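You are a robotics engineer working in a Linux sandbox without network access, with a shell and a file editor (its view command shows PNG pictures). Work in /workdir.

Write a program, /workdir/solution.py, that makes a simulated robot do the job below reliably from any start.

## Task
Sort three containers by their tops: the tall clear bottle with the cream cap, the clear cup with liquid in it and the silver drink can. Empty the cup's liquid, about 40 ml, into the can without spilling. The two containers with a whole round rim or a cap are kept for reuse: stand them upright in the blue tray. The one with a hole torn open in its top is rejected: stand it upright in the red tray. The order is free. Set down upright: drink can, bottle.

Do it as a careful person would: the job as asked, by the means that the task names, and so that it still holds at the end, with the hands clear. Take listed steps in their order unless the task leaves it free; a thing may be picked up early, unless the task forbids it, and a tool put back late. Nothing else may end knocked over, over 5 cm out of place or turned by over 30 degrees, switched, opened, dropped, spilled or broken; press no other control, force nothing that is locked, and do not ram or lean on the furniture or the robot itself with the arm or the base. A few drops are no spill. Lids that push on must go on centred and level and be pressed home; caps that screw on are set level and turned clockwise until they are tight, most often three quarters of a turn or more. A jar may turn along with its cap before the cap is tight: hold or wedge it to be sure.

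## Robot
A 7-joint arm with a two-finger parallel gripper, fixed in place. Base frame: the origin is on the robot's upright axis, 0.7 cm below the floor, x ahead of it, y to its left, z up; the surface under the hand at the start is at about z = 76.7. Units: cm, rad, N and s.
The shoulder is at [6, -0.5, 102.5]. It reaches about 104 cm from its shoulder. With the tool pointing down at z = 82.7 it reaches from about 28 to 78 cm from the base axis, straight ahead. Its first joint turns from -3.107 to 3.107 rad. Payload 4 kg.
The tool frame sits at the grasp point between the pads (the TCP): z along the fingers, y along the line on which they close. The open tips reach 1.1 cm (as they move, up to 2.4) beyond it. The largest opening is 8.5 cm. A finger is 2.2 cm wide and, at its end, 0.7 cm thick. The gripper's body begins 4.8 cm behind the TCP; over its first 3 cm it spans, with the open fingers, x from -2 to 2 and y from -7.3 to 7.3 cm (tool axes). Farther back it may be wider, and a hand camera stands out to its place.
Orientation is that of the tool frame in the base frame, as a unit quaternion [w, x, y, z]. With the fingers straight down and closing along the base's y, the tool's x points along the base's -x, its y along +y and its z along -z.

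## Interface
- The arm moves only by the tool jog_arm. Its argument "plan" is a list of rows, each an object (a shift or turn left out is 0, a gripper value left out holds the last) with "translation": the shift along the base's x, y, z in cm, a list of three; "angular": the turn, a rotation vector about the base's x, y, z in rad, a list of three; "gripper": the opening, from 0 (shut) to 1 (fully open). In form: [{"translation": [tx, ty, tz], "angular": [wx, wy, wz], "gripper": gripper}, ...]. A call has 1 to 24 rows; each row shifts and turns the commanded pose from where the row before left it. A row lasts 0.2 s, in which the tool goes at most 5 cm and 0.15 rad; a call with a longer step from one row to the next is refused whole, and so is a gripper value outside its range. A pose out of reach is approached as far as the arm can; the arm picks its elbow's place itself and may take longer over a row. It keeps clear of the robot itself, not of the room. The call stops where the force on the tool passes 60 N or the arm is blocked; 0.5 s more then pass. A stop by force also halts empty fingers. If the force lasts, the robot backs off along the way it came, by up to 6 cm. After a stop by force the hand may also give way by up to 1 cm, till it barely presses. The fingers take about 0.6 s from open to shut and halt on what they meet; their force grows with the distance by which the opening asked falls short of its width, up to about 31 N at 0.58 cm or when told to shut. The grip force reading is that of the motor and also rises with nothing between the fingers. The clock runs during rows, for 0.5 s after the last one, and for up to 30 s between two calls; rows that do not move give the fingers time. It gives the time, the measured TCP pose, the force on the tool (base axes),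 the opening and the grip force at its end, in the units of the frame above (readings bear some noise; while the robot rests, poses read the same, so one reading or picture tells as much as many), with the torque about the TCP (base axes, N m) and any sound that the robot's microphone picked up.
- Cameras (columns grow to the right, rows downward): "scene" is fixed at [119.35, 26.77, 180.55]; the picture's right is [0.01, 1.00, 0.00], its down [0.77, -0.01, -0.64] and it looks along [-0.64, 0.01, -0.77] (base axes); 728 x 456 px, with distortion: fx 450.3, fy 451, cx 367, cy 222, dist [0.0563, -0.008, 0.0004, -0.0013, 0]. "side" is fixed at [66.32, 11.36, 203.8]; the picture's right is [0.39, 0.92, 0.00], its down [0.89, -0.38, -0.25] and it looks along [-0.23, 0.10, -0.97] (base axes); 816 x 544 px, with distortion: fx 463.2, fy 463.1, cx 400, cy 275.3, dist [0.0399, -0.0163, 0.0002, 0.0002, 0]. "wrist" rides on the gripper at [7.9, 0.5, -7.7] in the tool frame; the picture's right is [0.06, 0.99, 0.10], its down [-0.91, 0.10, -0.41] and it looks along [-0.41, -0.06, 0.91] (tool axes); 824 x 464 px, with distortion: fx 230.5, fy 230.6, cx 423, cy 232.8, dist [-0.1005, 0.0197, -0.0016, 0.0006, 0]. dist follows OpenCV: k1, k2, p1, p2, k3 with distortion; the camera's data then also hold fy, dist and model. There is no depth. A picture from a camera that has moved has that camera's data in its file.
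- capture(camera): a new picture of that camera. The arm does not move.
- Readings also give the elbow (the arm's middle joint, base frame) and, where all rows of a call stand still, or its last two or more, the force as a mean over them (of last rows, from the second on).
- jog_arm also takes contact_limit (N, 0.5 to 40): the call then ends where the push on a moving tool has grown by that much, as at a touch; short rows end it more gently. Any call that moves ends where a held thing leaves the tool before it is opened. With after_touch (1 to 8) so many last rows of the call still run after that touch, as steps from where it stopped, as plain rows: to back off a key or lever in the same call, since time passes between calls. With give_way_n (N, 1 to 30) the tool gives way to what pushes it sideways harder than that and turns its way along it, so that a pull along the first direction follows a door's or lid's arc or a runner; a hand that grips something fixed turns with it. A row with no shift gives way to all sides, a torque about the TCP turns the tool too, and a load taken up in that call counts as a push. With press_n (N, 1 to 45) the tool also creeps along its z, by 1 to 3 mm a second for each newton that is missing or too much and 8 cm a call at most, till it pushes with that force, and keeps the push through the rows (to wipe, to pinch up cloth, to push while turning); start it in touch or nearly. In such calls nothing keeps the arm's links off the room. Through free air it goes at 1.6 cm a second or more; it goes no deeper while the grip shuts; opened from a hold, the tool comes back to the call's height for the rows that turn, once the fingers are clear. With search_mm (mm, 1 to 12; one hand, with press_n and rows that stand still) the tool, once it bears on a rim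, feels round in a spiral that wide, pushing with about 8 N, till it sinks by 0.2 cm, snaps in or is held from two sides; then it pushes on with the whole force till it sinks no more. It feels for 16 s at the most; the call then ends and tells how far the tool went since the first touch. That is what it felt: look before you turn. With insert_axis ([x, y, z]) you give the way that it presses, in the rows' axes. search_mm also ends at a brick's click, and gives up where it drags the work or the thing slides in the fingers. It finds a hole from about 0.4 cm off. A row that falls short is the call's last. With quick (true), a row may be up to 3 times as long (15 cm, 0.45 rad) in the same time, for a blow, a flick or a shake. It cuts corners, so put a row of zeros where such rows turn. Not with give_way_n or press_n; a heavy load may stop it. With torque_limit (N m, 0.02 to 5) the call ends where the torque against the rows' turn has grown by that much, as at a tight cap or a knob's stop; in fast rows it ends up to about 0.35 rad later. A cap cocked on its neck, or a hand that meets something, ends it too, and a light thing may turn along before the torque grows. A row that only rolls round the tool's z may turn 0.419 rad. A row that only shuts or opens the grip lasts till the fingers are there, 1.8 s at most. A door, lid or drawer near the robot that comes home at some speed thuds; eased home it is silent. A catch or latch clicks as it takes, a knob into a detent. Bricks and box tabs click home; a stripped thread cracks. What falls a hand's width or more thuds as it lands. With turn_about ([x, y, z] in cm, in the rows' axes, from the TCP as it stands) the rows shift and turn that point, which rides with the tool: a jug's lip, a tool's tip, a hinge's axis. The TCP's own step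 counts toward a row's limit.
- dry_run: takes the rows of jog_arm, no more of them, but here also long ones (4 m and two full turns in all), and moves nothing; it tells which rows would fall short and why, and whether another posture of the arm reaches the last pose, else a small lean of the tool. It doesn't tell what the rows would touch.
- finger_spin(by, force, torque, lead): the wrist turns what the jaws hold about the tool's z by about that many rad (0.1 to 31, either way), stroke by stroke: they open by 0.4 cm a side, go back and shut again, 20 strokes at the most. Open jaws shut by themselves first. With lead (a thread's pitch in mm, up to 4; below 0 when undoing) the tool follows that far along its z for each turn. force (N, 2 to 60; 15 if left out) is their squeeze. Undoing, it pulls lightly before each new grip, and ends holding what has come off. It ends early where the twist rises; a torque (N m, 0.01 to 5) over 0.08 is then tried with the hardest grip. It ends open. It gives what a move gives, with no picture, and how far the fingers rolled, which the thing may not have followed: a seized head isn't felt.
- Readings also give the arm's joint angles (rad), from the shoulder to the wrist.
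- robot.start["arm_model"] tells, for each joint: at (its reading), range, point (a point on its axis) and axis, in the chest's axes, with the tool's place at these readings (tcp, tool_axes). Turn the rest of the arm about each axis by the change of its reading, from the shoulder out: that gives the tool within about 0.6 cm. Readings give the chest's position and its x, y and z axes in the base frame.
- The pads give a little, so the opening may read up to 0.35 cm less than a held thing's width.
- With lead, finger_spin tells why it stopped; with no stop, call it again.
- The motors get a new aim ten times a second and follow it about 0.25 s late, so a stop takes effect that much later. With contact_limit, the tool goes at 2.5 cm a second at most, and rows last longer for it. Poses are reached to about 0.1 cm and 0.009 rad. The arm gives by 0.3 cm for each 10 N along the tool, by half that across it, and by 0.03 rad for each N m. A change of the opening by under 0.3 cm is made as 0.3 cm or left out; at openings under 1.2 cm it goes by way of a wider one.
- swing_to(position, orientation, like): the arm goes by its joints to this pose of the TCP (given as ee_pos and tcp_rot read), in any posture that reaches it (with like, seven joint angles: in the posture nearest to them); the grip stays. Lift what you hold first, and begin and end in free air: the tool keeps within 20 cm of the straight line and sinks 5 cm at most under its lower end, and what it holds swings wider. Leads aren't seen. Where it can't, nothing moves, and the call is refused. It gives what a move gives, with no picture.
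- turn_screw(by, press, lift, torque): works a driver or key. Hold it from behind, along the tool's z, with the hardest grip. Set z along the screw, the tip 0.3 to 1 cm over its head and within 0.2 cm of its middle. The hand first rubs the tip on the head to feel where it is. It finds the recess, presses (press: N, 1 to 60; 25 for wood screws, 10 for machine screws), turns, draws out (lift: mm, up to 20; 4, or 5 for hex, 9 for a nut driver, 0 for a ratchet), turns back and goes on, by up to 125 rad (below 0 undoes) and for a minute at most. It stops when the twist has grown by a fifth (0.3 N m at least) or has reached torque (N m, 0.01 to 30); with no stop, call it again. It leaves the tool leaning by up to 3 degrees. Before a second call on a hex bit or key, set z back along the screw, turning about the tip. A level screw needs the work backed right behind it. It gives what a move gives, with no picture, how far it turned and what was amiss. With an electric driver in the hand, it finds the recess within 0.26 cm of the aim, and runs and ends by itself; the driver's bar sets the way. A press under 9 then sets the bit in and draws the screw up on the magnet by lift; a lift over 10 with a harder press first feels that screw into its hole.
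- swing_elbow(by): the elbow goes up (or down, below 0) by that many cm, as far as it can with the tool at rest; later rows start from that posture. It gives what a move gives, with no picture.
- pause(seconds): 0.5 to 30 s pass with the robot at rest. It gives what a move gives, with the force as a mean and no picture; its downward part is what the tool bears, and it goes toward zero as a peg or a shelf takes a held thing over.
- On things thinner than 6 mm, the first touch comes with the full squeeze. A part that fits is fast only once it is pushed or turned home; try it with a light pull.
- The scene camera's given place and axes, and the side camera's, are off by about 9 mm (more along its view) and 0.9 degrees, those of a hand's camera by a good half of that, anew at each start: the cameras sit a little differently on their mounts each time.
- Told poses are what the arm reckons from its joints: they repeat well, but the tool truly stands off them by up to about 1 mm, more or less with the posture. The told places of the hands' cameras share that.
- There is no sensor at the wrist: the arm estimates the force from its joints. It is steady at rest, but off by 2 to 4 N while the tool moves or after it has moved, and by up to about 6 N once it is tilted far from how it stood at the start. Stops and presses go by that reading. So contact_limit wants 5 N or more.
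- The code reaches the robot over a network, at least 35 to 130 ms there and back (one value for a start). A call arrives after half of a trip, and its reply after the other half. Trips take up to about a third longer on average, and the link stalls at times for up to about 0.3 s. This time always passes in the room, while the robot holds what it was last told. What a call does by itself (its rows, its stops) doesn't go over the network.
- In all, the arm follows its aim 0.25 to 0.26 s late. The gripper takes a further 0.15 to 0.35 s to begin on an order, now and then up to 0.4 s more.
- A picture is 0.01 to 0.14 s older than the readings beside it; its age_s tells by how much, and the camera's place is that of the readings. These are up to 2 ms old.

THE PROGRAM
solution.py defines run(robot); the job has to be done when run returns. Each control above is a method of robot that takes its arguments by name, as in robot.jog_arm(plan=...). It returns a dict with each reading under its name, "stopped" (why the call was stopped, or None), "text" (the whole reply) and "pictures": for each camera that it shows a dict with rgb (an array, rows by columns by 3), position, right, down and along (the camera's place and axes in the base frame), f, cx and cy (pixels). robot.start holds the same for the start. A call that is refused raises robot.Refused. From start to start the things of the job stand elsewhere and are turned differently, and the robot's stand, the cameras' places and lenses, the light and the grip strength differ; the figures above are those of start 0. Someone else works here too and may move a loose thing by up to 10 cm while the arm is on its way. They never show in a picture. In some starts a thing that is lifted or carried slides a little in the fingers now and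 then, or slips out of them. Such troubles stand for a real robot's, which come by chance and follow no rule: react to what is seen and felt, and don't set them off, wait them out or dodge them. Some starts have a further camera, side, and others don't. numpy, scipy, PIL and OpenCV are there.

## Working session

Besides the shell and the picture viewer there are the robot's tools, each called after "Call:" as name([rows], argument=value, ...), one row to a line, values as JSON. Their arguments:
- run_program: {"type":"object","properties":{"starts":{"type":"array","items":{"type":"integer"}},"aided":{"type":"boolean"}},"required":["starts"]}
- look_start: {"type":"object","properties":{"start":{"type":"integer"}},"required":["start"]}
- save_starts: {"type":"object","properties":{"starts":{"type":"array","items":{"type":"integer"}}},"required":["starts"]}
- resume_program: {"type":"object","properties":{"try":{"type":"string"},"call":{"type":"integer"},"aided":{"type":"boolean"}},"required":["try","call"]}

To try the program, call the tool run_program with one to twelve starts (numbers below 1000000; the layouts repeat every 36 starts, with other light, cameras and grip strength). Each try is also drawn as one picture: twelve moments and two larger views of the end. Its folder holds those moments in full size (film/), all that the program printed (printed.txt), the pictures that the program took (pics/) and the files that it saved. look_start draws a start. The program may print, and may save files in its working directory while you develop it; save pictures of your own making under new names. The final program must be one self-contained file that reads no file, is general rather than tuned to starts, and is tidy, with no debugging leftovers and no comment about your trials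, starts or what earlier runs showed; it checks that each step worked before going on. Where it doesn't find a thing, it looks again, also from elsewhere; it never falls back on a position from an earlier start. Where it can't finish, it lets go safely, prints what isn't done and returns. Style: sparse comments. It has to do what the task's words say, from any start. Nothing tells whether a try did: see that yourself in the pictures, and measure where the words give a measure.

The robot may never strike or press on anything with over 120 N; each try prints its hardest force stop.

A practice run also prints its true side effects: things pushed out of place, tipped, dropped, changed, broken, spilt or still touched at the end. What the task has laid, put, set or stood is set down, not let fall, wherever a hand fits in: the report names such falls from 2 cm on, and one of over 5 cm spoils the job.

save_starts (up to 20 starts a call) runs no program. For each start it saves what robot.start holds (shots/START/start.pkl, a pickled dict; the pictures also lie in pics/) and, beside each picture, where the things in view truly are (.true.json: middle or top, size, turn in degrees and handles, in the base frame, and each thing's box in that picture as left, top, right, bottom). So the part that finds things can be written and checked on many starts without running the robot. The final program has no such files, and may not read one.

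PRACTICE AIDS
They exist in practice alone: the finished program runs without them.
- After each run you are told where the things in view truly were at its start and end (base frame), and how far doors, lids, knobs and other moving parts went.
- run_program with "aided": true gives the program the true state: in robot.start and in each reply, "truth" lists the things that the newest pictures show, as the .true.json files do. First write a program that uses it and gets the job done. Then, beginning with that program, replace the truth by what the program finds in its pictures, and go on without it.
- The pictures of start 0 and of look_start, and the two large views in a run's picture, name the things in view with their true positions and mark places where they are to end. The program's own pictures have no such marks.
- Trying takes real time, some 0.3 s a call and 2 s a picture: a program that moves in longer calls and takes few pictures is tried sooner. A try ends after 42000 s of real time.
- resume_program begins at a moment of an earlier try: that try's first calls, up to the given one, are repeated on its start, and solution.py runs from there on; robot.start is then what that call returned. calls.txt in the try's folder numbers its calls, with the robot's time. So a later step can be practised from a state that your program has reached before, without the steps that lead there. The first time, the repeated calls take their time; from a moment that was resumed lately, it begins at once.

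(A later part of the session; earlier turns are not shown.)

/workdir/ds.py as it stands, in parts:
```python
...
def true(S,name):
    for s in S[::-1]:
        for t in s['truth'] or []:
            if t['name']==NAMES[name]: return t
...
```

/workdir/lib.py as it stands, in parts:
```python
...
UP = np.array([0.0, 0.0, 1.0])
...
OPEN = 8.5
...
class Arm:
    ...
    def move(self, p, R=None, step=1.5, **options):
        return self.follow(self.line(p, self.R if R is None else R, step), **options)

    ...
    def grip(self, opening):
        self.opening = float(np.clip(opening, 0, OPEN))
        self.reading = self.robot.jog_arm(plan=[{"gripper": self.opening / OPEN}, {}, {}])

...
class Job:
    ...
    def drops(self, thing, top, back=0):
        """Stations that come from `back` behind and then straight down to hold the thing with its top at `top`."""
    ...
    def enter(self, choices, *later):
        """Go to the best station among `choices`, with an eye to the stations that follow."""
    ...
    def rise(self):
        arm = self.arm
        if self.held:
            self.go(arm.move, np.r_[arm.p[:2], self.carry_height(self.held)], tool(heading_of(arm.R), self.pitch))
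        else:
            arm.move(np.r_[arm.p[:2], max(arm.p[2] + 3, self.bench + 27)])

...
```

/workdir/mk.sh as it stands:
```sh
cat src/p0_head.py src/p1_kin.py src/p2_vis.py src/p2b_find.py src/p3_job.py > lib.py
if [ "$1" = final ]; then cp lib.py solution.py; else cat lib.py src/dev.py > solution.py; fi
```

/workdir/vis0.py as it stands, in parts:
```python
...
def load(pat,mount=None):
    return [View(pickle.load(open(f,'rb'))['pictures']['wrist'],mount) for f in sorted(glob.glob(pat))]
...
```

```bash
cd /workdir && cat src/p2_vis.py src/p2b_find.py src/dev.py; cat lg.sh ds.py
```

```text
# ---------------------------------------------------------------- the hand camera

@dataclass(eq=False)
class View:
    """A picture of the hand camera; balls in `hidden` block its sight, `mount` corrects its told place."""
    picture: dict
    hidden: list
    mount: np.ndarray

    def __post_init__(self):
        told = self.picture
        self.rgb = np.ascontiguousarray(told["rgb"], np.uint8)
        self.f = told["f"]
        self.lens = np.array([[self.f, 0, told["cx"]], [0, told.get("fy", self.f), told["cy"]], [0, 0, 1]])
        self.dist = np.array(told.get("dist", np.zeros(5)), float)
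        axes = Rotation.from_matrix(np.column_stack([told["right"], told["down"], told["along"]]))
        self.p = told["position"] + axes.apply(self.mount[:3])
        self.R = (axes * Rotation.from_rotvec(self.mount[3:])).as_matrix()
        self.blurred = {}

        rows, columns = self.rgb.shape[:2]
        fan = self.rays(np.stack(np.meshgrid(np.arange(1.5, columns, 4), np.arange(1.5, rows, 4)), -1))
        self.widest = (fan @ self.R[:, 2]).min() ** -2 - 1
        balls = np.reshape(self.hidden, (-1, 4))
        to = balls[:, :3] - self.p
        free = (fan @ to.T < np.sqrt(np.maximum(norm(to) ** 2 - balls[:, 3] ** 2, 0))).all(-1)
        free = cv2.resize(np.float32(free), (columns, rows), interpolation=cv2.INTER_NEAREST)
        self.clear = cv2.erode(free, np.ones((7, 7)), borderValue=0)

    def rays(self, pixels):
        flat = cv2.undistortPointsIter(np.array(pixels, float).reshape(-1, 1, 2), self.lens, self.dist,
                                       None, None, (3, 40, 1e-8))[:, 0]
        return (unit(np.c_[flat, np.ones(len(flat))]) @ self.R.T).reshape(np.shape(pixels)[:-1] + (3,))

    def project(self, points):
        local = (points - self.p) @ self.R
        x, y = np.moveaxis(local[..., :2] / np.maximum(local[..., 2:], 1e-3), -1, 0)
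        k1, k2, p1, p2, k3 = self.dist
        r = np.minimum(x * x + y * y, self.widest)
        gain = 1 + r * (k1 + r * (k2 + r * k3)) + np.clip(2 * (p1 * y + p2 * x), -0.1, 0.1)
        return np.stack([x * gain + p2 * r, y * gain + p1 * r], -1) * np.diag(self.lens)[:2] + self.lens[:2, 2]

    def colours(self, detail, z):
        """The picture in Lab, smoothed over `detail` cm on the level `z`."""
        sigma = max(0.6, round(detail * self.f / max(self.p[2] - z, 5), 1))
        if sigma not in self.blurred:
            lab = cv2.cvtColor(np.float32(self.rgb) / 255, cv2.COLOR_RGB2Lab)
            self.blurred[sigma] = blur(lab * np.float32([1, 1.5, 1.5]), sigma)
        return self.blurred[sigma]


def sample(image, pixels):
    pixels = np.clip(pixels, -9, 9999).astype(np.float32)
    return cv2.remap(image, pixels[..., 0], pixels[..., 1], cv2.INTER_LINEAR)


def blur(image, sigma):
    return cv2.GaussianBlur(image, (0, 0), sigma)


def spread(image, kernel):
    return cv2.filter2D(np.float32(image), -1, np.float32(kernel), borderType=cv2.BORDER_CONSTANT)


def grid(middle, reach, cell):
    steps = cell * np.arange(-int(reach / cell), int(reach / cell) + 1)
    x, y = np.meshgrid(steps, steps)
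    return middle + np.stack([x, y, 0 * x], -1)


def peak(score):
    return np.unravel_index(score.argmax(), score.shape)


def on_level(eyes, rays, z):
    return eyes + rays * (z - eyes[:, 2:]) / rays[:, 2:]


def soften(errors, scale):
    """Residuals whose squares level off beyond `scale`, so that strays count little."""
    return np.sign(errors) * scale * np.sqrt(np.log1p((errors / scale) ** 2))


def calibrate(views):
    """The shift and turn of the camera on its mount that makes the rays to like features meet."""
    views = [replace(view, mount=np.zeros(6)) for view in views]
    sift = cv2.SIFT_create(1500, contrastThreshold=0.02, enable_precise_upscale=True)
    rays, marks = [], []
    for view in views:
        spots, mark = sift.detectAndCompute(cv2.cvtColor(view.rgb, cv2.COLOR_RGB2GRAY), np.uint8(view.clear))
        rays.append(view.rays([spot.pt for spot in spots]) if len(spots) > 1 else np.zeros((0, 3)))
        marks.append(np.sqrt(mark / mark.sum(1, keepdims=True)) if len(spots) > 1 else None)
    first = np.cumsum([0] + [len(r) for r in rays])
    links = []
    for i, j in combinations([k for k, mark in enumerate(marks) if mark is not None], 2):
        gap = 1 - marks[i] @ marks[j].T
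        own, mate = np.arange(len(gap)), gap.argmin(1)
        best, second = np.partition(gap, 1, axis=1)[:, :2].T
        askew = (unit(np.cross(views[j].p - views[i].p, rays[i])) * rays[j][mate]).sum(1)
        good = (best < 0.6 * second) & (gap.argmin(0)[mate] == own) & (np.abs(askew) < 0.06)
        links += zip(first[i] + own[good], first[j] + mate[good])
    if len(links) < 50:
        raise Trouble("the pictures show too little")
    track = connected_components(coo_matrix((np.ones(len(links)), np.transpose(links)), (first[-1],) * 2), False)[1]
    R = np.repeat([view.R for view in views], np.diff(first), 0)
    p = np.repeat([view.p for view in views], np.diff(first), 0)
    local = np.einsum("nji,nj->ni", R, np.vstack(rays))

    def misses(mount, used):
        which = np.unique(track[used], return_inverse=True)[1]
        along = np.einsum("nij,nj->ni", R[used], Rotation.from_rotvec(mount[3:]).apply(local[used]))
        eye = p[used] + R[used] @ mount[:3]
        depth = np.ones(len(eye))
        for _ in range(2):
            across = (np.eye(3) - along[:, :, None] * along[:, None]) / depth[:, None, None] ** 2
            a, b = np.zeros((which.max() + 1, 3, 3)) + 1e-14 * np.eye(3), np.zeros((which.max() + 1, 3, 1))
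            np.add.at(a, which, across)
            np.add.at(b, which, across @ eye[..., None])
            to = np.linalg.solve(a, b)[which, :, 0] - eye
            depth = np.clip((to * along).sum(1), 5, 150)
        return np.cross(to, along) / depth[:, None] * views[0].f

    mount, linked = np.zeros(6), np.bincount(track)[track] > 1
    likely = np.repeat([0.6, 0.01], 3)
    for limit in (15, 5, 2, 1.2, 1.2):
        used = linked & ~np.isin(track, track[linked][norm(misses(mount, linked)) > limit])
        mount = least_squares(lambda m: np.r_[misses(m, used).ravel(), 0.3 * m / likely], mount,
                              loss="soft_l1", f_scale=limit / 4, x_scale=likely).x
    return mount


# ---------------------------------------------------------------- finding things

def find_tray(tray, views, middle, reach):
    """The tray as it stands within `reach` of `middle`, or None."""
    cell = 0.5
    points = grid(middle, reach + 16, cell)
    tints = [blur(np.log(view.rgb + np.float32(6)) @ np.float32(tray.colour), 1) for view in views]
    total = count = 0
    for view, tint in zip(views, tints):
        pixels = view.project(points)
        count = count + sample(view.clear, pixels)
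        total = total + sample(view.clear * np.minimum(tint, 0.6), pixels)
    seen, mean = np.minimum(count, 1), total / np.maximum(count, 1)
    away = norm(points - middle) / reach
    near = (away <= 1) * (1 - 0.1 * away)
    fits = []
    for heading in range(0, 180, 6):
        beyond = replace(tray, top=np.zeros(3), heading=heading).outside(grid(0, 16, cell))
        zones = beyond < -0.3, (beyond > 0.5) & (beyond < 3.5)
        areas = [np.maximum(spread(seen, zone), 1) for zone in zones]
        inner, outer = (spread(mean, zone) / area for zone, area in zip(zones, areas))
        score = near * (inner - outer) / np.sqrt(1 / areas[0] + 1 / areas[1])
        at = peak(score)
        if inner[at] > 0.1 and inner[at] - outer[at] > 0.2 and areas[0][at] > 0.5 * zones[0].sum():
            fits.append((score[at], heading, points[at], (inner[at] + outer[at]) / 2))
    if not fits:
        return None

    _, heading, top, divide = max(fits)
    eyes, rays = [], []
    for view, tint in zip(views, tints):
        mask = cv2.morphologyEx(np.uint8(tint > divide), cv2.MORPH_OPEN, np.ones((3, 3)))
        outline = np.argwhere(cv2.morphologyEx(mask, cv2.MORPH_GRADIENT, np.ones((3, 3))) * view.clear)
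        if len(outline):
            rays += [ray for ray in view.rays(outline[:, ::-1]) if ray[2] < -0.3]
            eyes += [view.p] * (len(rays) - len(eyes))
    eyes, rays = np.reshape(eyes, (-1, 3)), np.reshape(rays, (-1, 3))

    def placed(x):
        return replace(tray, top=x[:3], heading=x[3], half=x[4:])

    def off_outline(x):
        return np.min([placed(x).outside(on_level(eyes, rays, x[2] - down)) + 0.1 * down
                       for down in np.linspace(0, tray.height, 4)], 0)

    x = first = np.r_[top, heading, tray.half]
    slack = np.array([3, 3, 1.5, 10, 0.3, 0.3] if len(views) > 2 else [3, 3, 0.01, 10, 0.01, 0.01])
    for limit in (2.0, 0.6):
        close = np.abs(off_outline(x)) < limit
        eyes, rays = eyes[close], rays[close]
        x = least_squares(lambda x: np.r_[soften(off_outline(x), limit / 4), (x - first) / slack], x).x
    return placed(x) if len(rays) > 100 else None


def ring_map(view, points, radius):
    """For each point of a grid, how well edges follow a level ring around it, and how much of that is in sight."""
    cell = norm(points[0, 1] - points[0, 0])
    pixels = view.project(points)
    patch = blur(sample(view.colours(0.4 * cell, points[0, 0, 2]), pixels), 0.8)
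    seen = sample(view.clear, pixels)
    slope = (cv2.Scharr(patch, -1, 1, 0) + 1j * cv2.Scharr(patch, -1, 0, 1)) / 32
    grain = seen * (slope ** 2).sum(-1) / ((np.abs(slope) ** 2).sum(-1) + 0.3)
    x, y, _ = np.moveaxis(grid(0, radius + 3 * cell, cell), -1, 0)
    ring = np.exp(-((np.hypot(x, y) - radius) / cell) ** 2)
    ring, twice = ring / ring.sum(), 2 * np.arctan2(y, x)
    return spread(grain.real, ring * np.cos(twice)) + spread(grain.imag, ring * np.sin(twice)), spread(seen, ring)


def likeness(rings, views, middle, reach):
    """A level grid around `middle`, and how well the rings (depth, radius) show below each of its points."""
    points = grid(middle, reach + 4, 0.2 if reach > 20 else 0.12)
    total, weight = 0, 0.22 * len(rings)
    for view in views:
        away = norm(view.p - points)
        worth = (max(view.p[2] - middle[2], 0) / away) ** 2 * np.minimum(1, 35 / away)
        for depth, radius in rings:
            score, seen = ring_map(view, points - depth * UP, radius)
            total, weight = total + worth * score, weight + worth * seen
    return points, np.where(norm(points - middle) <= reach, total / weight, -1)


def best_place(rings, views, middle, reach):
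    points, score = likeness(rings, views, middle, reach)
    return score.max(), points[peak(score)]


def fit_ring(views, top, radius, slack):
    """The middle of the level ring that fits the edges; `slack` is how far its height and radius may change."""
    x = first = np.r_[top, radius]
    spokes = level(np.arange(0, 360, 4.0))
    for span in (0.4, 0.25, 0.2):
        steps = np.linspace(-span, span, 33)
        points = x[:3] + (x[3] + steps)[:, None] * spokes[:, None]
        eyes, edges = [], []
        for view in views:
            pixels = view.project(points)
            slope = norm(np.gradient(blur(sample(view.colours(0.04, top[2]), pixels), 1), axis=1))
            edge = points[np.arange(len(spokes)), (slope * np.exp(-(steps / span) ** 2)).argmax(1)]
            edges.append(edge[(sample(view.clear, pixels).min(1) > 0.5) & (unit(view.p - top)[2] > 0.5)])
            eyes.append(np.tile(view.p, (len(edges[-1]), 1)))
        eyes, edges = np.vstack(eyes), np.vstack(edges)

        def errors(x):
            off = norm(on_level(eyes, edges - eyes, x[2]) - x[:3]) - x[3]
            return np.r_[soften(off, 0.06), 0.1 * (x - first) / np.r_[1, 1, slack]]

        x = least_squares(errors, x).x
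    return x[:3]


def sightings(thing, views, foot, reach, least):
    """Where several views show the thing's top within `reach` of `foot`, on the bench or a mat; best first."""
    guesses = []
    for rise in (0.1, 1.1):
        points, score = likeness(thing.rings, views, foot + (thing.height + rise) * UP, reach)
        for _ in range(3):
            spot = points[peak(score)]
            guesses += [best_place(thing.rings, views, spot + z * UP, 1) for z in np.linspace(-0.6, 0.6, 5)]
            score[norm(points - spot) < 2.5] = -1
    tops = []
    for quality, top in sorted(guesses, key=lambda guess: -guess[0]):
        if quality > least and all(norm(top - other) > 5 for other in tops):
            tops.append(fit_ring(views, top, thing.radius, (1, 0.3)))
    return tops


def spot_thing(thing, view, middle, reach):
    """The thing's top if one view shows it within `reach` of `middle` and on that very level; else None."""
    quality, top = best_place(thing.rings, [view], middle, reach)
    return fit_ring([view], top, thing.radius, (0.001, 0.3)) if quality > 0.48 else None


def find_seat(thing, view, seat):
    """Where a held thing's top is now, in axes that stand at the TCP with the fingers closing along y; or None."""
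    guesses = []
    for rise in np.linspace(-2, 1.6, 19):
        points, score = likeness(thing.rings[:2], [view], seat + rise * UP, 2)
        score -= 0.04 * norm(points - seat) + (np.abs(points[..., 1]) > 0.45)
        guesses.append((score.max(), points[peak(score)]))
    quality, top = max(guesses, key=lambda guess: guess[0])
    return fit_ring([view], top, thing.radius, (0.3, 0.001)) if quality > 0.25 else None


def find_hole(views, top):
    """The level offset of the dark opening in a can's lid, or None."""
    points = grid(top - 0.35 * UP, 3.2, 0.06)
    away = norm(grid(0, 1.2, 0.06))
    disc, collar = away < 0.6, (away > 0.95) & (away < 1.2)
    score = 0
    for view in views:
        light = np.log(sample(view.colours(0.04, top[2]), view.project(points))[..., 0] + 5)
        darker = np.clip(spread(light, collar / collar.sum() - disc / disc.sum()), -0.5, 0.5)
        score = score + (darker + ring_map(view, points, 0.78)[0]) / len(views)
    offsets = (points - top) * [1, 1, 0]
    score[norm(offsets) > 1.8] = 0
    return offsets[peak(score)] if score.max() > 0.8 else None


import pickle as _pk, time as _tm
_N={'alcohol dipping cup':'cup','empty drink can':'can','alcohol bottle':'bottle','blue sorting tray':'blue','red sorting tray':'red'}
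class _Spy:
    def __init__(s,robot):
        s._r=robot;s.start=robot.start;s.Refused=robot.Refused;s.tag='';s.n=0;s.last=robot.start;s.f=open('log.txt','w');s.seen={};s.shots=[]
        s.shots.append(dict(n=0,tag='start',pic=robot.start['pictures'].get('wrist'),truth=robot.start.get('truth'),state=s.state()))
    def state(s): return {k:s.last[k] for k in('t','ee_pos','tcp_rot','grip_width','joint angles')}
    def log(s,*a): print('   #',*a,file=s.f,flush=True)
    def __getattr__(s,name):
        fn=getattr(s._r,name)
        def call(**kw):
            s.n+=1
            try:r=fn(**kw)
            except s.Refused as e: s.log('REFUSED',name,e);raise
            if 'ee_pos' in r:
                s.last=r
                extra=[l for l in r['text'].split('\n') if not l.startswith(('t:','ee_pos','tcp_rot','force','mean force','torque','grip_','joint','elbow','chest'))]
                if name!='pause' or extra or r['stopped']: print(s.n,name,r['t'],r['ee_pos'],'F',r['force'],'g',r['grip_width'],r['grip_force'],'q',np.round(r['joint angles'],2).tolist(),('STOP '+r['stopped']) if r['stopped'] else '',('NOTE %s'%extra) if extra else '',file=s.f,flush=True)
            elif name=='dry_run':
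                if 'short' in r['text']: s.log('DRY',r['text'])
            elif name=='capture':
                s.shots.append(dict(n=s.n,tag=s.tag,pic=list(r['pictures'].values())[0],truth=r.get('truth'),state=s.state()))
                ch=[]
                for t in r.get('truth') or []:
                    if t['name'] in _N:
                        v=(t['centre'],t['tilt'])
                        if s.seen.get(t['name'])!=v: ch.append(f"{_N[t['name']]} {t['centre']} tilt {t['tilt']} rel {np.round(np.array(t['centre'])-s.last['ee_pos'],1).tolist()}")
                        s.seen[t['name']]=v
                print(s.n,'capture',s.tag,*ch,file=s.f,flush=True)
            return r
        return call

import sys as _sys, traceback as _tb
def _f(x):
    if isinstance(x,np.ndarray): return np.round(x,2).tolist() if x.size<8 else '..'
    if isinstance(x,(Thing,Tray)): return x.name+str(_f(x.top))+(' h%.0f'%x.heading if isinstance(x,Tray) else '')
    if isinstance(x,Station): return 'station turn %d pitch %d cost %.2f q%s'%(wrap(x.heading-bearing(x.poses[-1][0])),x.pitch,x.cost,_f(x.joints[0]))
    if isinstance(x,(list,tuple)): return [_f(y) for y in x if not isinstance(y,(View,Job))][:4]
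    if isinstance(x,(float,np.floating)): return round(float(x),2)
    return x if not isinstance(x,View) else ''
def _trace(owner,name,args=True,when=None):
    fn=owner[name] if isinstance(owner,dict) else getattr(owner,name)
    def w(*a,**k):
        r=fn(*a,**k)
        if when is None or when(_sys._getframe(1).f_code.co_name): SPY.log(name,_f([x for x in a if isinstance(x,(Thing,Tray))]) if args else '','->',_f(r))
        return r
    owner.__setitem__(name,w) if isinstance(owner,dict) else setattr(owner,name,w)
for _n in('sightings','spot_thing','find_seat','find_hole','find_tray'): _trace(globals(),_n)
_trace(globals(),'best_place',when=lambda c:c in('spot_thing','pour'))
for _n in('enter','touch_down','inspect'): _trace(Job,_n)
_look=Job.look
def _lk(s):
    f=_sys._getframe(1);o=f.f_locals.get('thing') or f.f_locals.get('item')
    SPY.tag=f.f_code.co_name+(' '+o.name if o else '');v=_look(s);SPY.shots[-1].update(hidden=v.hidden,mount=v.mount);return v
Job.look=_lk
_lg=Job.let_go
def _lg2(s): SPY.log('TROUBLE',_tb.format_exc()[-700:]);_lg(s)
Job.let_go=_lg2
_sv=Job.survey
def _sv2(s): _sv(s);SPY.log('SURVEY',_f(s.things),_f(s.trays),_f(s.bench),_f(s.mount[:3]),_f(np.degrees(s.mount[3:])))
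Job.survey=_sv2
_run=run
def run(robot):
    global SPY
    SPY=_Spy(robot);t=_tm.process_time()
    try:_run(SPY)
    finally:
        SPY.log('cpu',_tm.process_time()-t)
        _pk.dump(SPY.shots,open('shots.pkl','wb'))
sed -E 's/ q \[[^]]*\]//; s/; the commanded pose.*//; s/, /,/g' "$@" | cut -c1-${W:-170}
import pickle,glob,numpy as np,cv2
from mont import mont
np.set_printoptions(precision=2,suppress=True,linewidth=170)
NAMES={'cup':'alcohol dipping cup','can':'empty drink can','bottle':'alcohol bottle','blue tray':'blue sorting tray','red tray':'red sorting tray'}
def shots(d): return pickle.load(open(d+'/shots.pkl','rb'))
def dirs(p='009'): return sorted([f[:-10] for f in glob.glob(f'runs/{p}*/shots.pkl')],key=lambda d:(d[:8],int(d.split('start')[1])))
def tagged(S,*tags): return [s for s in S if s['tag'] in tags]
def bgr(s): return np.ascontiguousarray(s['pic']['rgb'][...,::-1])
def true(S,name):
    for s in S[::-1]:
        for t in s['truth'] or []:
            if t['name']==NAMES[name]: return t
def top(S,o):
    t=true(S,o.name)
    return None if t is None else np.r_[t['centre'][:2],t['foot_top_z'][0]+o.height]
import os,time
from lib import *
def pose(s):
    w,x,y,z=s['state']['tcp_rot'];return np.array(s['state']['ee_pos']),Rotation.from_quat([x,y,z,w]).as_matrix()
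def view(s,mount=np.zeros(6)):
    p,R=pose(s);b=hand_balls(s['state']['grip_width']);b=b[b[:,2]>-8]
    return View(s['pic'],np.c_[p+b[:,:3]@R.T,b[:,3]+0.25],mount)
def mount_of(d,S):
    f=d+'/mount.npy'
    if not os.path.exists(f): np.save(f,calibrate([view(s) for s in S[1:16]]))
    return np.load(f)


BLUE,RED=Tray("blue tray",(-1,.5,.5)),Tray("red tray",(1,-1,0))
CUP=Thing("cup",BLUE,((0,3.47),(5.85,2.75),(4.25,2.97)),3.5,6.0,(-.45,0,2.1),6.8,30,(48, 40, 56))
CAN=Thing("can",RED,((0,2.6),),2.9,14.5,(0,3.2),5.45,10,(58, 35, 45, 72, 88))
BOT=Thing("bottle",BLUE,((0,1.61),),3.4,18.1,(0,1.5),3.2,30,(45, 15, 25, 35, 55, 70))
def r(x): return 'None' if x is None else ' '.join('%5.2f'%v for v in np.ravel(x))
def df(a,b): return r(None if a is None else a-b)
```

```bash
cd /workdir && ls runs | tail -30; for d in runs/010*; do echo == $d; grep -n -A14 "capture approach can" $d/log.txt | sed -E 's/^[0-9]+[-:]//' | grep -v "#" | sh lg.sh | head -16; done; cat runs/010*start3/printed.txt
```

```text
003_start0
004_start0
005_start0
006_start0
007_start0
007_start108
007_start36
007_start72
008_start0
008_start108
008_start36
008_start72
009_start1
009_start13
009_start18
009_start2
009_start3
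009_start30
009_start36
009_start39
009_start4
009_start5
009_start7
009_start8
010_start13
010_start2
010_start3
010_start4
== runs/010_start13
119 capture approach can
120 jog_arm 278.6 [8.91,-33.57,94.66] F [0.3,0.7,1.9] g 8.53 0.1  
122 capture approach can
123 jog_arm 283.5 [8.88,-33.7,87.9] F [1.3,2.2,3.3] g 8.53 0.0  
124 jog_arm 285.1 [8.88,-33.69,87.9] F [1.3,2.2,3.3] g 5.98 0.2  
125 jog_arm 286.6 [8.88,-33.69,87.91] F [1.3,2.2,3.5] g 5.47 7.2  
126 jog_arm 288.3 [8.85,-33.63,89.88] F [0.2,2.3,0.9] g 5.47 7.3  
127 jog_arm 291.9 [8.85,-33.68,109.74] F [0.2,1.3,0.3] g 5.47 7.6  
128 swing_to 295.0 [42.69,-27.9,109.6] F [2.9,1.1,1.4] g 5.44 6.0  
131 capture place can can [42.8,-27.9,105.5] tilt 1 rel [0.1,0.0,-4.1]
132 jog_arm 299.6 [59.93,-22.62,109.62] F [2.7,0.7,0.5] g 5.44 5.9  
133 jog_arm 306.9 [59.95,-22.66,93.3] F [2.0,0.6,0.2] g 5.44 5.9  
134 jog_arm 311.2 [59.99,-22.66,88.23] F [3.8,1.7,1.0] g 5.41 6.5 STOP stopped in row 19: the force on the tool changed by as much as was asked
== runs/010_start2
121 capture approach can
122 jog_arm 297.5 [36.37,7.67,94.6] F [-4.4,-3.2,-1.7] g 8.53 0.0  
124 capture approach can
125 jog_arm 302.5 [36.14,7.71,87.85] F [-3.3,-0.4,-2.1] g 8.53 0.1  
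126 jog_arm 304.0 [36.15,7.72,87.85] F [-3.3,-0.5,-2.1] g 6.05 0.1  
127 jog_arm 305.6 [36.14,7.71,87.9] F [-3.5,-1.0,-1.7] g 5.27 15.2  
128 jog_arm 307.4 [36.12,7.66,89.84] F [-2.6,-0.9,-2.4] g 5.24 7.9 STOP stopped in row 6: the held thing left the tool
129 jog_arm 308.4 [36.12,7.66,89.83] F [-2.6,-0.8,-2.5] g 5.24 8.7  
130 jog_arm 311.9 [36.14,7.71,109.94] F [-4.6,0.2,-3.2] g 5.24 8.4  
131 swing_to 314.5 [24.64,37.26,109.95] F [-0.1,1.7,0.8] g 5.24 8.5  
134 capture place can can [25.1,37.3,104.5] tilt 1 rel [0.4,0.1,-5.5]
135 jog_arm 319.2 [41.53,43.64,109.95] F [-2.4,4.0,-0.6] g 5.24 8.4  
136 jog_arm 326.5 [41.45,43.65,93.55] F [0.9,-0.3,-0.3] g 5.24 8.7  
== runs/010_start3
128 capture approach can
129 jog_arm 301.8 [42.83,9.78,93.93] F [-1.2,1.0,1.7] g 8.48 0.0  
131 capture approach can
132 jog_arm 306.9 [42.58,9.92,87.16] F [1.0,2.9,0.5] g 8.48 0.1  
133 jog_arm 308.4 [42.58,9.92,87.16] F [0.9,2.9,0.4] g 6.01 0.1  
134 jog_arm 310.0 [42.57,9.92,87.18] F [1.1,3.0,1.5] g 5.4 5.5  
135 jog_arm 311.6 [42.57,9.92,87.18] F [1.1,2.9,0.6] g 6.01 0.0  
136 jog_arm 314.1 [42.6,9.82,87.15] F [1.1,1.7,0.5] g 5.4 0.1 STOP stopped in row 3: the held thing left the tool
137 jog_arm 315.7 [42.6,9.82,87.14] F [1.0,1.9,0.4] g 6.01 0.0  
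138 jog_arm 317.3 [42.6,9.82,87.14] F [0.9,1.9,0.4] g 5.12 0.1  
139 jog_arm 318.9 [42.6,9.82,87.14] F [1.2,1.9,0.6] g 6.01 0.1  
140 jog_arm 320.5 [42.6,9.82,87.14] F [1.0,1.9,0.6] g 4.91 0.0  
141 jog_arm 322.1 [42.6,9.82,87.14] F [0.9,1.9,0.6] g 6.01 0.1  
142 jog_arm 324.1 [42.6,9.84,87.19] F [0.9,1.7,0.7] g 4.91 0.0 STOP stopped in row 3: the held thing left the tool
143 jog_arm 325.7 [42.61,9.84,87.19] F [0.9,1.9,0.6] g 8.53 0.0  
--
== runs/010_start4
121 capture approach can
122 jog_arm 299.8 [32.77,13.3,94.28] F [0.7,-1.9,-0.5] g 8.52 0.1  
124 capture approach can
125 jog_arm 304.7 [32.54,13.25,87.5] F [1.7,-1.3,1.7] g 8.52 0.0  
126 jog_arm 306.3 [32.54,13.25,87.5] F [1.7,-1.3,1.6] g 6.04 0.1  
127 jog_arm 307.6 [32.54,13.27,87.54] F [1.6,-1.2,2.6] g 5.29 7.1  
128 jog_arm 309.4 [32.55,13.31,89.52] F [0.1,-1.7,-0.8] g 5.29 7.2  
129 jog_arm 311.4 [32.55,13.33,99.94] F [-0.8,-2.3,-0.3] g 5.29 6.6 STOP stopped in row 8: the held thing left the tool
130 jog_arm 313.6 [32.42,13.25,109.15] F [2.5,-0.4,-0.6] g 5.29 6.8  
131 swing_to 316.1 [19.71,53.18,109.12] F [0.0,-1.2,-0.5] g 5.29 6.2  
134 capture place can can [19.8,53.2,105.0] tilt 1 rel [0.1,0.0,-4.1]
135 jog_arm 320.9 [37.43,56.56,109.16] F [-2.8,-1.0,-0.3] g 5.29 6.5  
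136 jog_arm 328.1 [37.36,56.51,92.84] F [-1.3,-3.4,0.1] g 5.29 6.4  
Trouble: the can could not be gripped.
Trouble: the can is no longer where it stood.
Trouble: the can is no longer where it stood.
```

```bash
cd /workdir && python3 -c "
import json,glob
f=sorted(glob.glob('shots/3/pics/*scene*.true.json'))[0]
d=json.load(open(f))
for t in (d if isinstance(d,list) else d['things']):
    if any(k in t['name'] for k in ('can','cup','bottle','tray')): print(t)
"; ls runs/010*start3; ls runs/010*start3/film
```

```text
{'name': 'alcohol dipping cup', 'centre': [41.6, 1.2, 79.2], 'size': [7.0, 6.8, 6.0], 'yaw': 148.0, 'tilt': 0, 'foot_top_z': [76.2, 82.2], 'box': [293, 356, 334, 406]}
{'name': 'empty drink can', 'centre': [42.7, 9.9, 83.5], 'size': [5.8, 5.7, 14.6], 'yaw': 122.0, 'tilt': 0, 'foot_top_z': [76.2, 90.8], 'box': [309, 292, 344, 359]}
{'name': 'blue sorting tray', 'centre': [41.0, 29.6, 78.2], 'size': [14.5, 21.0, 4.0], 'yaw': 96.0, 'tilt': 0, 'foot_top_z': [76.2, 80.2], 'box': [280, 224, 385, 290]}
{'name': 'red sorting tray', 'centre': [27.9, 50.7, 78.2], 'size': [14.5, 21.0, 4.0], 'yaw': 8.0, 'tilt': 0, 'foot_top_z': [76.2, 80.2], 'box': [256, 145, 323, 219]}
{'name': 'alcohol bottle', 'centre': [83.4, 15.2, 85.8], 'size': [6.7, 6.7, 16.8], 'yaw': -155.0, 'tilt': 0, 'foot_top_z': [77.4, 94.2], 'box': [528, 289, 588, 358]}
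calls.txt
film
film.png
log.txt
pics
printed.txt
shots.pkl
solution.py
00_0s.png
01_24s.png
02_64s.png
03_92s.png
04_152s.png
05_228s.png
06_319s.png
07_398s.png
08_551s.png
09_699s.png
10_910s.png
11_964s.png
```

```bash
cd /workdir && cat > src/exp_can.py <<'EOF'


def run(robot):
    job=Job(robot);arm=job.arm
    N={'alcohol dipping cup':job.cup,'empty drink can':job.can,'alcohol bottle':job.bottle,'blue sorting tray':job.trays[0],'red sorting tray':job.trays[1]}
    def tr(r,name='empty drink can'):
        for t in r['truth']:
            if t['name']==name: return t
    for t in robot.start['truth']:
        o=N.get(t['name'])
        if o is not None:
            o.top=np.r_[t['centre'][:2],t['foot_top_z'][0]+o.height]
            if isinstance(o,Tray): o.heading=t['yaw']+90;job.bench=t['foot_top_z'][0]
    can=job.can
    st=job.enter(job.drops(can,can.top))
    print('pitch',st.pitch,'can',tr(robot.start))
    crush=int(abs(robot.start['ee_pos'][0]*100))%3
    depths=[0.6,3.25,1.6]
    depths=depths[crush:]+depths[:crush]
    for k,depth in enumerate(depths):
        low=can.top-depth*UP
        arm.move(low,step=1)
        for o in ([5.8,5.7,5.6,5.5] if k<2 else [5.8,5.7,5.65,5.6,5.55,5.5,5.45,5.4,5.35,5.3,5.25,5.2,5.15,5.1,5.0,4.9,4.8]):
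            arm.grip(o+0.62);arm.grip(o+0.31);w0=arm.reading['grip_width'];arm.grip(o)
            a=arm.reading
            arm.move(low+2*UP,step=0.6);b=arm.reading
            t=tr(robot.capture(camera='wrist'))
            print(f"d{depth} o{o} off{w0-o-.31:+.2f} w{a['grip_width']} f{a['grip_force']} | w{b['grip_width']} f{b['grip_force']} up{t['foot_top_z'][0]-job.bench:.1f} tilt{t['tilt']} {t['size'][:2]}",(a['stopped'] or '')[-20:],(b['stopped'] or '')[-20:],'heard' if 'heard' in a['text'] else '')
            arm.move(low,step=0.6)
            if o<5.4 and b['grip_force']<0.5 and t['foot_top_z'][0]-job.bench<0.5 and depth>1: break
        arm.grip(OPEN)
    job.rise()
EOF
sh mk.sh; cat lib.py src/exp_can.py > solution.py
```

```text
(no output)
```

Call:
run_program(starts=[3,0,5,7], aided=true)

```text
start 3: the program ran to its end; ended at 157 s after 123 calls; force stops 0; side effects: drink can broken; picture: runs/011_start3/film.png
truly, at the start (base frame, cm): alcohol dipping cup middle [41.6, 1.2, 79.2], turned 148.0 degrees; empty drink can middle [42.7, 9.9, 83.5], turned 122.0 degrees; blue sorting tray middle [41.0, 29.6, 78.2], turned 96.0 degrees; red sorting tray middle [27.9, 50.7, 78.2], turned 8.0 degrees; alcohol bottle middle [83.4, 15.2, 85.8], turned -155.0 degrees
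truly, at the end (base frame, cm): alcohol dipping cup middle [41.6, 1.2, 79.2], turned 148.0 degrees; empty drink can middle [42.7, 10.0, 83.5], turned 123.0 degrees; blue sorting tray middle [41.0, 29.6, 78.2], turned 96.0 degrees; red sorting tray middle [27.9, 50.7, 78.2], turned 8.0 degrees; alcohol bottle middle [83.4, 15.2, 85.8], turned -155.0 degrees; grey heating plate plug middle [51.9, 14.3, 79.4], turned 1.0 degrees; grey USB plug middle [59.7, 14.5, 83.5], turned 1.0 degrees; power strip switch middle [56.0, 14.4, 79.1], turned to -11.0 degrees (shut -11.0, open 11.0); white phone charger middle [59.7, 14.5, 80.5], turned 1.0 degrees; white charging lead middle [58.8, 5.7, 80.3]; yellow power strip middle [57.5, 14.4, 77.6], turned 1.0 degrees; black iron plug middle [63.3, 14.5, 79.4], turned 1.0 degrees; grey heating plate cord middle [52.9, -12.1, 77.0]; white charging plug middle [60.3, -7.5, 76.6], turned 88.0 degrees; dark green phone board middle [72.1, 14.4, 77.5], turned -89.0 degrees; cream side rail middle [73.2, 17.4, 77.5], turned -90.0 degrees
truly, parts that move: power strip switch turns from -11 (shut) to 11 (open) degrees: -11 at the start, -11 to -11 on the way, -11 at the end
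pitch 58 can {'name': 'empty drink can', 'centre': [42.7, 9.9, 83.5], 'size': [5.8, 5.7, 14.6], 'yaw': 122.0, 'tilt': 0, 'foot_top_z': [76.2, 90.8]}
d1.6 o5.8 off+0.00 w5.8 f0.1 | w5.8 f0.1 up0.0 tilt0 [5.8, 5.7]   
d1.6 o5.7 off-0.00 w5.71 f0.0 | w5.71 f0.0 up0.0 tilt0 [5.8, 5.7]   
d1.6 o5.6 off+0.01 w5.61 f0.1 | w5.61 f0.0 up0.0 tilt0 [5.8, 5.7]   
d1.6 o5.5 off-0.01 w5.52 f0.0 | w5.52 f0.1 up0.0 tilt0 [5.8, 5.7]   
d0.6 o5.8 off+0.00 w5.8 f0.1 | w5.8 f0.0 up0.0 tilt0 [5.8, 5.7]   
d0.6 o5.7 off-0.00 w5.71 f0.0 | w5.71 f0.1 up0.0 tilt0 [5.8, 5.7]   
d0.6 o5.6 off+0.01 w5.61 f0.1 | w5.61 f0.0 up0.0 tilt0 [5.8, 5.7]   
d0.6 o5.5 off-0.01 w5.52 f0.1 | w5.52 f0.0 up0.0 tilt0 [5.8, 5.7]   
d3.25 o5.8 off+0.00 w5.8 f0.1 | w5.8 f0.1 up0.0 tilt0 [5.8, 5.7]   
d3.25 o5.7 off-0.00 w5.71 f0.0 | w5.71 f0.0 up0.0 tilt0 [5.8, 5.7]   
d3.25 o5.65 off+0.05 w5.71 f0.1 | w5.71 f0.0 up0.0 tilt0 [5.8, 5.7]   
d3.25 o5.6 off+0.01 w5.61 f0.0 | w5.61 f0.1 up0.0 tilt0 [5.8, 5.7]   
d3.25 o5.55 off+0.06 w5.61 f0.0 | w5.61 f0.0 up0.0 tilt0 [5.8, 5.7]   
d3.25 o5.5 off-0.01 w5.52 f0.0 | w5.52 f0.1 up0.0 tilt0 [5.8, 5.7]   
d3.25 o5.45 off+0.04 w5.52 f0.1 | w5.52 f0.0 up0.0 tilt0 [5.8, 5.7]   
d3.25 o5.4 off-0.00 w5.44 f0.3 | w5.44 f0.3 up2.1 tilt0 [5.8, 5.7]   
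d3.25 o5.35 off+0.05 w5.4 f2.1 | w5.4 f2.8 up2.0 tilt0 [5.8, 5.7]   
d3.25 o5.3 off+0.00 w5.4 f3.3 | w5.4 f2.9 up2.0 tilt0 [5.8, 5.7]   
d3.25 o5.25 off-0.00 w5.12 f32.9 | w5.27 f0.0 up0.0 tilt0 [5.8, 5.7]  now the measured one

start 0: the program ran to its end; ended at 149 s after 117 calls; force stops 0; side effects: drink can broken; picture: runs/011_start0/film.png
truly, at the start (base frame, cm): alcohol dipping cup middle [38.8, -4.4, 79.7], turned -113.0 degrees; empty drink can middle [30.3, 12.0, 84.0], turned 58.0 degrees; blue sorting tray middle [39.7, 37.9, 78.7], turned -9.0 degrees; red sorting tray middle [30.7, 69.4, 78.7], turned 176.0 degrees; alcohol bottle middle [86.7, 24.3, 86.3], turned -157.0 degrees
truly, at the end (base frame, cm): alcohol dipping cup middle [38.8, -4.4, 79.7], turned -113.0 degrees; empty drink can middle [30.3, 12.1, 84.0], turned 57.0 degrees; blue sorting tray middle [39.7, 37.9, 78.7], turned -9.0 degrees; red sorting tray middle [30.7, 69.4, 78.7], turned 176.0 degrees; alcohol bottle middle [86.7, 24.3, 86.3], turned -157.0 degrees; grey heating plate plug middle [55.2, 24.6, 79.8], turned -1.0 degrees; grey heating plate cord middle [55.2, -1.8, 77.4]; white charging lead middle [62.5, 15.6, 81.0]; power strip switch middle [59.3, 24.5, 79.6], turned to -11.0 degrees (shut -11.0, open 11.0); grey USB plug middle [63.0, 24.5, 84.0], turned -1.0 degrees; white phone charger middle [63.0, 24.5, 80.9], turned -1.0 degrees; yellow power strip middle [60.8, 24.5, 78.1], turned -1.0 degrees; white charging plug middle [62.7, 2.5, 77.1], turned 84.0 degrees; black iron plug middle [66.6, 24.4, 79.8], turned -1.0 degrees
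truly, parts that move: power strip switch turns from -11 (shut) to 11 (open) degrees: -11 at the start, -11 to -11 on the way, -11 at the end
pitch 58 can {'name': 'empty drink can', 'centre': [30.3, 12.0, 84.0], 'size': [5.8, 5.7, 14.6], 'yaw': 58.0, 'tilt': 0, 'foot_top_z': [76.7, 91.3]}
d1.6 o5.8 off+0.01 w5.83 f0.1 | w5.83 f0.0 up0.0 tilt0 [5.8, 5.7]   
d1.6 o5.7 off-0.00 w5.72 f0.0 | w5.72 f0.0 up0.0 tilt0 [5.8, 5.7]   
d1.6 o5.6 off+0.01 w5.61 f0.0 | w5.61 f0.0 up0.0 tilt0 [5.8, 5.7]   
d1.6 o5.5 off-0.00 w5.52 f0.1 | w5.52 f0.0 up0.0 tilt0 [5.8, 5.7]   
d0.6 o5.8 off+0.01 w5.81 f0.1 | w5.81 f0.0 up0.0 tilt0 [5.8, 5.7]   
d0.6 o5.7 off-0.00 w5.72 f0.0 | w5.72 f0.1 up0.0 tilt0 [5.8, 5.7]   
d0.6 o5.6 off+0.01 w5.61 f0.1 | w5.61 f0.0 up0.0 tilt0 [5.8, 5.7]   
d0.6 o5.5 off-0.00 w5.52 f0.0 | w5.52 f0.1 up0.0 tilt0 [5.8, 5.7]   
d3.25 o5.8 off+0.01 w5.81 f0.0 | w5.81 f0.0 up0.0 tilt0 [5.8, 5.7]   
d3.25 o5.7 off-0.00 w5.72 f0.0 | w5.72 f0.0 up0.0 tilt0 [5.8, 5.7]   
d3.25 o5.65 off+0.05 w5.72 f0.0 | w5.72 f0.0 up0.0 tilt0 [5.8, 5.7]   
d3.25 o5.6 off+0.01 w5.61 f0.1 | w5.61 f0.1 up0.0 tilt0 [5.8, 5.7]   
d3.25 o5.55 off+0.06 w5.61 f0.1 | w5.61 f0.0 up0.0 tilt0 [5.8, 5.7]   
d3.25 o5.5 off-0.00 w5.52 f0.1 | w5.52 f0.0 up0.0 tilt0 [5.8, 5.7]   
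d3.25 o5.45 off+0.05 w5.52 f0.0 | w5.52 f0.1 up0.0 tilt0 [5.8, 5.7]   
d3.25 o5.4 off+0.01 w5.48 f1.1 | w5.48 f0.8 up2.0 tilt0 [5.8, 5.7]   
d3.25 o5.35 off-0.03 w5.43 f2.7 | w5.43 f2.6 up2.0 tilt0 [5.8, 5.7]   
d3.25 o5.3 off+0.02 w5.37 f22.9 | w5.28 f0.0 up0.0 tilt0 [5.8, 5.7]  now the measured one

start 5: the program ran to its end; ended at 195 s after 159 calls; force stops 0; side effects: none; picture: runs/011_start5/film.png
truly, at the start (base frame, cm): alcohol dipping cup middle [40.1, -5.9, 79.2], turned -31.0 degrees; empty drink can middle [34.2, 9.8, 83.5], turned 53.0 degrees; blue sorting tray middle [44.4, 30.5, 78.2], turned 103.0 degrees; red sorting tray middle [29.4, 60.5, 78.2], turned -52.0 degrees; alcohol bottle middle [85.6, 18.5, 85.8], turned -152.0 degrees
truly, at the end (base frame, cm): alcohol dipping cup middle [40.1, -5.9, 79.2], turned -31.0 degrees; empty drink can middle [34.3, 9.8, 83.5], turned 52.0 degrees; blue sorting tray middle [44.4, 30.5, 78.2], turned 103.0 degrees; red sorting tray middle [29.4, 60.5, 78.2], turned -52.0 degrees; alcohol bottle middle [85.6, 18.5, 85.8], turned -152.0 degrees; grey heating plate plug middle [54.3, 16.1, 79.3], turned 4.0 degrees; grey USB plug middle [62.1, 16.7, 83.5], turned 4.0 degrees; power strip switch middle [58.4, 16.4, 79.1], turned to -11.0 degrees (shut -11.0, open 11.0); white charging lead middle [61.6, 7.8, 80.3]; white phone charger middle [62.1, 16.7, 80.4], turned 4.0 degrees; yellow power strip middle [59.9, 16.5, 77.6], turned 4.0 degrees; black iron plug middle [65.7, 16.9, 79.3], turned 4.0 degrees; grey heating plate cord middle [56.5, -10.2, 76.9]; white charging plug middle [63.7, -5.2, 76.6], turned 91.0 degrees
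truly, parts that move: power strip switch turns from -11 (shut) to 11 (open) degrees: -11 at the start, -11 to -11 on the way, -11 at the end
pitch 58 can {'name': 'empty drink can', 'centre': [34.2, 9.8, 83.5], 'size': [5.8, 5.7, 14.6], 'yaw': 53.0, 'tilt': 0, 'foot_top_z': [76.2, 90.8]}
d3.25 o5.8 off+0.00 w5.79 f0.1 | w5.79 f0.1 up0.0 tilt0 [5.8, 5.7]   
d3.25 o5.7 off+0.01 w5.73 f0.0 | w5.73 f0.1 up0.0 tilt0 [5.8, 5.7]   
d3.25 o5.6 off+0.01 w5.6 f0.1 | w5.6 f0.1 up0.0 tilt0 [5.8, 5.7]   
d3.25 o5.5 off-0.02 w5.5 f0.0 | w5.5 f0.1 up0.0 tilt0 [5.8, 5.7]   
d1.6 o5.8 off+0.00 w5.79 f0.1 | w5.79 f0.0 up0.0 tilt0 [5.8, 5.7]   
d1.6 o5.7 off+0.01 w5.73 f0.0 | w5.73 f0.0 up0.0 tilt0 [5.8, 5.7]   
d1.6 o5.6 off+0.01 w5.6 f0.1 | w5.6 f0.1 up0.0 tilt0 [5.8, 5.7]   
d1.6 o5.5 off-0.02 w5.5 f0.0 | w5.5 f0.0 up0.0 tilt0 [5.8, 5.7]   
d0.6 o5.8 off+0.00 w5.79 f0.0 | w5.79 f0.1 up0.0 tilt0 [5.8, 5.7]   
d0.6 o5.7 off+0.01 w5.7 f0.2 | w5.7 f0.0 up0.0 tilt0 [5.8, 5.7]   
d0.6 o5.65 off+0.06 w5.7 f0.0 | w5.7 f0.0 up0.0 tilt0 [5.8, 5.7]   
d0.6 o5.6 off-0.02 w5.6 f0.1 | w5.6 f0.0 up0.0 tilt0 [5.8, 5.7]   
d0.6 o5.55 off+0.03 w5.6 f0.1 | w5.6 f0.0 up0.0 tilt0 [5.8, 5.7]   
d0.6 o5.5 off-0.02 w5.47 f0.0 | w5.47 f0.2 up0.0 tilt0 [5.8, 5.7]   
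d0.6 o5.45 off+0.03 w5.47 f0.0 | w5.47 f0.2 up0.0 tilt0 [5.8, 5.7]   
d0.6 o5.4 off-0.01 w5.41 f0.0 | w5.41 f0.0 up0.0 tilt0 [5.8, 5.7]   
d0.6 o5.35 off+0.04 w5.41 f0.2 | w5.41 f0.1 up0.0 tilt0 [5.8, 5.7]   
d0.6 o5.3 off-0.01 w5.38 f1.3 | w5.38 f1.5 up2.0 tilt0 [5.8, 5.7]   
d0.6 o5.25 off+0.01 w5.38 f2.3 | w5.38 f2.3 up2.0 tilt0 [5.8, 5.7]   
d0.6 o5.2 off-0.01 w5.31 f2.7 | w5.31 f2.0 up2.0 tilt0 [5.8, 5.7]   
d0.6 o5.15 off+0.04 w5.31 f2.9 | w5.31 f3.0 up2.0 tilt0 [5.8, 5.7]   
d0.6 o5.1 off+0.00 w5.31 f4.2 | w5.31 f4.8 up2.0 tilt0 [5.8, 5.7]   
d0.6 o5.0 off+0.07 w5.28 f8.3 | w5.28 f7.6 up2.0 tilt0 [5.8, 5.7]   
d0.6 o4.9 off+0.10 w5.28 f10.7 | w5.28 f10.8 up1.9 tilt0 [5.8, 5.7]   
d0.6 o4.8 off+0.20 w5.28 f11.0 | w5.28 f11.0 up1.9 tilt0 [5.8, 5.7]

start 7: the program ran to its end; ended at 144 s after 111 calls; force stops 0; side effects: none; picture: runs/011_start7/film.png
truly, at the start (base frame, cm): alcohol dipping cup middle [35.1, -18.7, 78.7], turned -179.0 degrees; empty drink can middle [26.9, -0.8, 82.9], turned -108.0 degrees; blue sorting tray middle [36.8, 39.3, 77.6], turned 10.0 degrees; red sorting tray middle [33.2, 66.9, 77.6], turned -99.0 degrees; alcohol bottle middle [83.9, 13.3, 85.2], turned -159.0 degrees; grey heating plate cord middle [51.4, -11.4, 76.4]; blue test phone middle [58.7, -15.2, 76.0], turned 87.0 degrees; brown power strip cord middle [47.6, -29.0, 76.2]; white charging plug middle [59.1, -7.4, 76.0], turned 84.0 degrees; white charging lead middle [59.3, 5.9, 79.8]; heating plate switch middle [53.5, -36.6, 80.5], turned to -11.0 degrees (shut -11.0, open 11.0); clear screw pot middle [65.9, -12.1, 77.1], turned -93.0 degrees; white cleaning dish middle [66.3, -22.1, 77.4], turned -93.0 degrees; grey USB plug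 middle [60.4, 14.5, 82.9], turned -3.0 degrees; grey heating plate plug middle [52.6, 14.9, 78.8], turned -3.0 degrees
truly, at the end (base frame, cm): alcohol dipping cup middle [35.1, -18.7, 78.7], turned -179.0 degrees; empty drink can middle [26.9, -0.8, 82.9], turned -108.0 degrees; blue sorting tray middle [36.8, 39.3, 77.6], turned 10.0 degrees; red sorting tray middle [33.2, 66.9, 77.6], turned -99.0 degrees; alcohol bottle middle [83.9, 13.3, 85.2], turned -159.0 degrees; grey heating plate cord middle [51.4, -11.4, 76.4]; grey heating plate plug middle [52.6, 14.9, 78.8], turned -3.0 degrees; white charging lead middle [59.3, 5.9, 79.8]; power strip switch middle [56.7, 14.7, 78.5], turned to -11.0 degrees (shut -11.0, open 11.0); grey USB plug middle [60.4, 14.5, 82.9], turned -3.0 degrees; white charging plug middle [59.1, -7.4, 76.0], turned 84.0 degrees; white phone charger middle [60.4, 14.5, 79.9], turned -3.0 degrees; yellow power strip middle [58.2, 14.6, 77.0], turned -3.0 degrees; brown power strip cord middle [47.6, -29.0, 76.2]; blue test phone middle [58.7, -15.2, 76.0], turned 87.0 degrees
truly, parts that move: heating plate switch turns from -11 (shut) to 11 (open) degrees: -11 at the start, -11 to -11 on the way, -11 at the end; power strip switch turns from -11 (shut) to 11 (open) degrees: -11 at the start, -11 to -11 on the way, -11 at the end
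pitch 58 can {'name': 'empty drink can', 'centre': [26.9, -0.8, 82.9], 'size': [5.8, 5.7, 14.6], 'yaw': -108.0, 'tilt': 0, 'foot_top_z': [75.6, 90.2]}
d0.6 o5.8 off+0.01 w5.8 f0.1 | w5.8 f0.1 up0.0 tilt0 [5.8, 5.7]   
d0.6 o5.7 off-0.01 w5.71 f0.2 | w5.71 f0.0 up0.0 tilt0 [5.8, 5.7]   
d0.6 o5.6 off+0.01 w5.6 f0.0 | w5.6 f0.1 up0.0 tilt0 [5.8, 5.7]   
d0.6 o5.5 off-0.01 w5.51 f0.1 | w5.51 f0.1 up0.0 tilt0 [5.8, 5.7]   
d3.25 o5.8 off+0.01 w5.8 f0.1 | w5.8 f0.1 up0.0 tilt0 [5.8, 5.7]   
d3.25 o5.7 off-0.01 w5.68 f0.1 | w5.71 f0.1 up0.0 tilt0 [5.8, 5.7]   
d3.25 o5.6 off-0.02 w5.6 f0.1 | w5.6 f0.1 up0.0 tilt0 [5.8, 5.7]   
d3.25 o5.5 off-0.01 w5.48 f0.0 | w5.48 f0.1 up0.0 tilt0 [5.8, 5.7]   
d1.6 o5.8 off-0.02 w5.8 f0.0 | w5.8 f0.1 up0.0 tilt0 [5.8, 5.7]   
d1.6 o5.7 off-0.01 w5.68 f0.1 | w5.68 f0.0 up0.0 tilt0 [5.8, 5.7]   
d1.6 o5.65 off+0.04 w5.68 f0.0 | w5.68 f0.1 up0.0 tilt0 [5.8, 5.7]   
d1.6 o5.6 off-0.02 w5.6 f0.0 | w5.6 f0.1 up0.0 tilt0 [5.8, 5.7]   
d1.6 o5.55 off+0.03 w5.6 f0.0 | w5.6 f0.1 up0.0 tilt0 [5.8, 5.7]   
d1.6 o5.5 off-0.01 w5.48 f0.0 | w5.48 f0.1 up0.0 tilt0 [5.8, 5.7]   
d1.6 o5.45 off+0.04 w5.48 f0.0 | w5.48 f0.1 up0.0 tilt0 [5.8, 5.7]   
d1.6 o5.4 off-0.03 w5.39 f0.1 | w5.39 f0.7 up2.1 tilt0 [5.8, 5.7]   
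d1.6 o5.35 off+0.05 w5.39 f0.1 | w5.39 f0.1 up0.0 tilt0 [5.8, 5.7]
```

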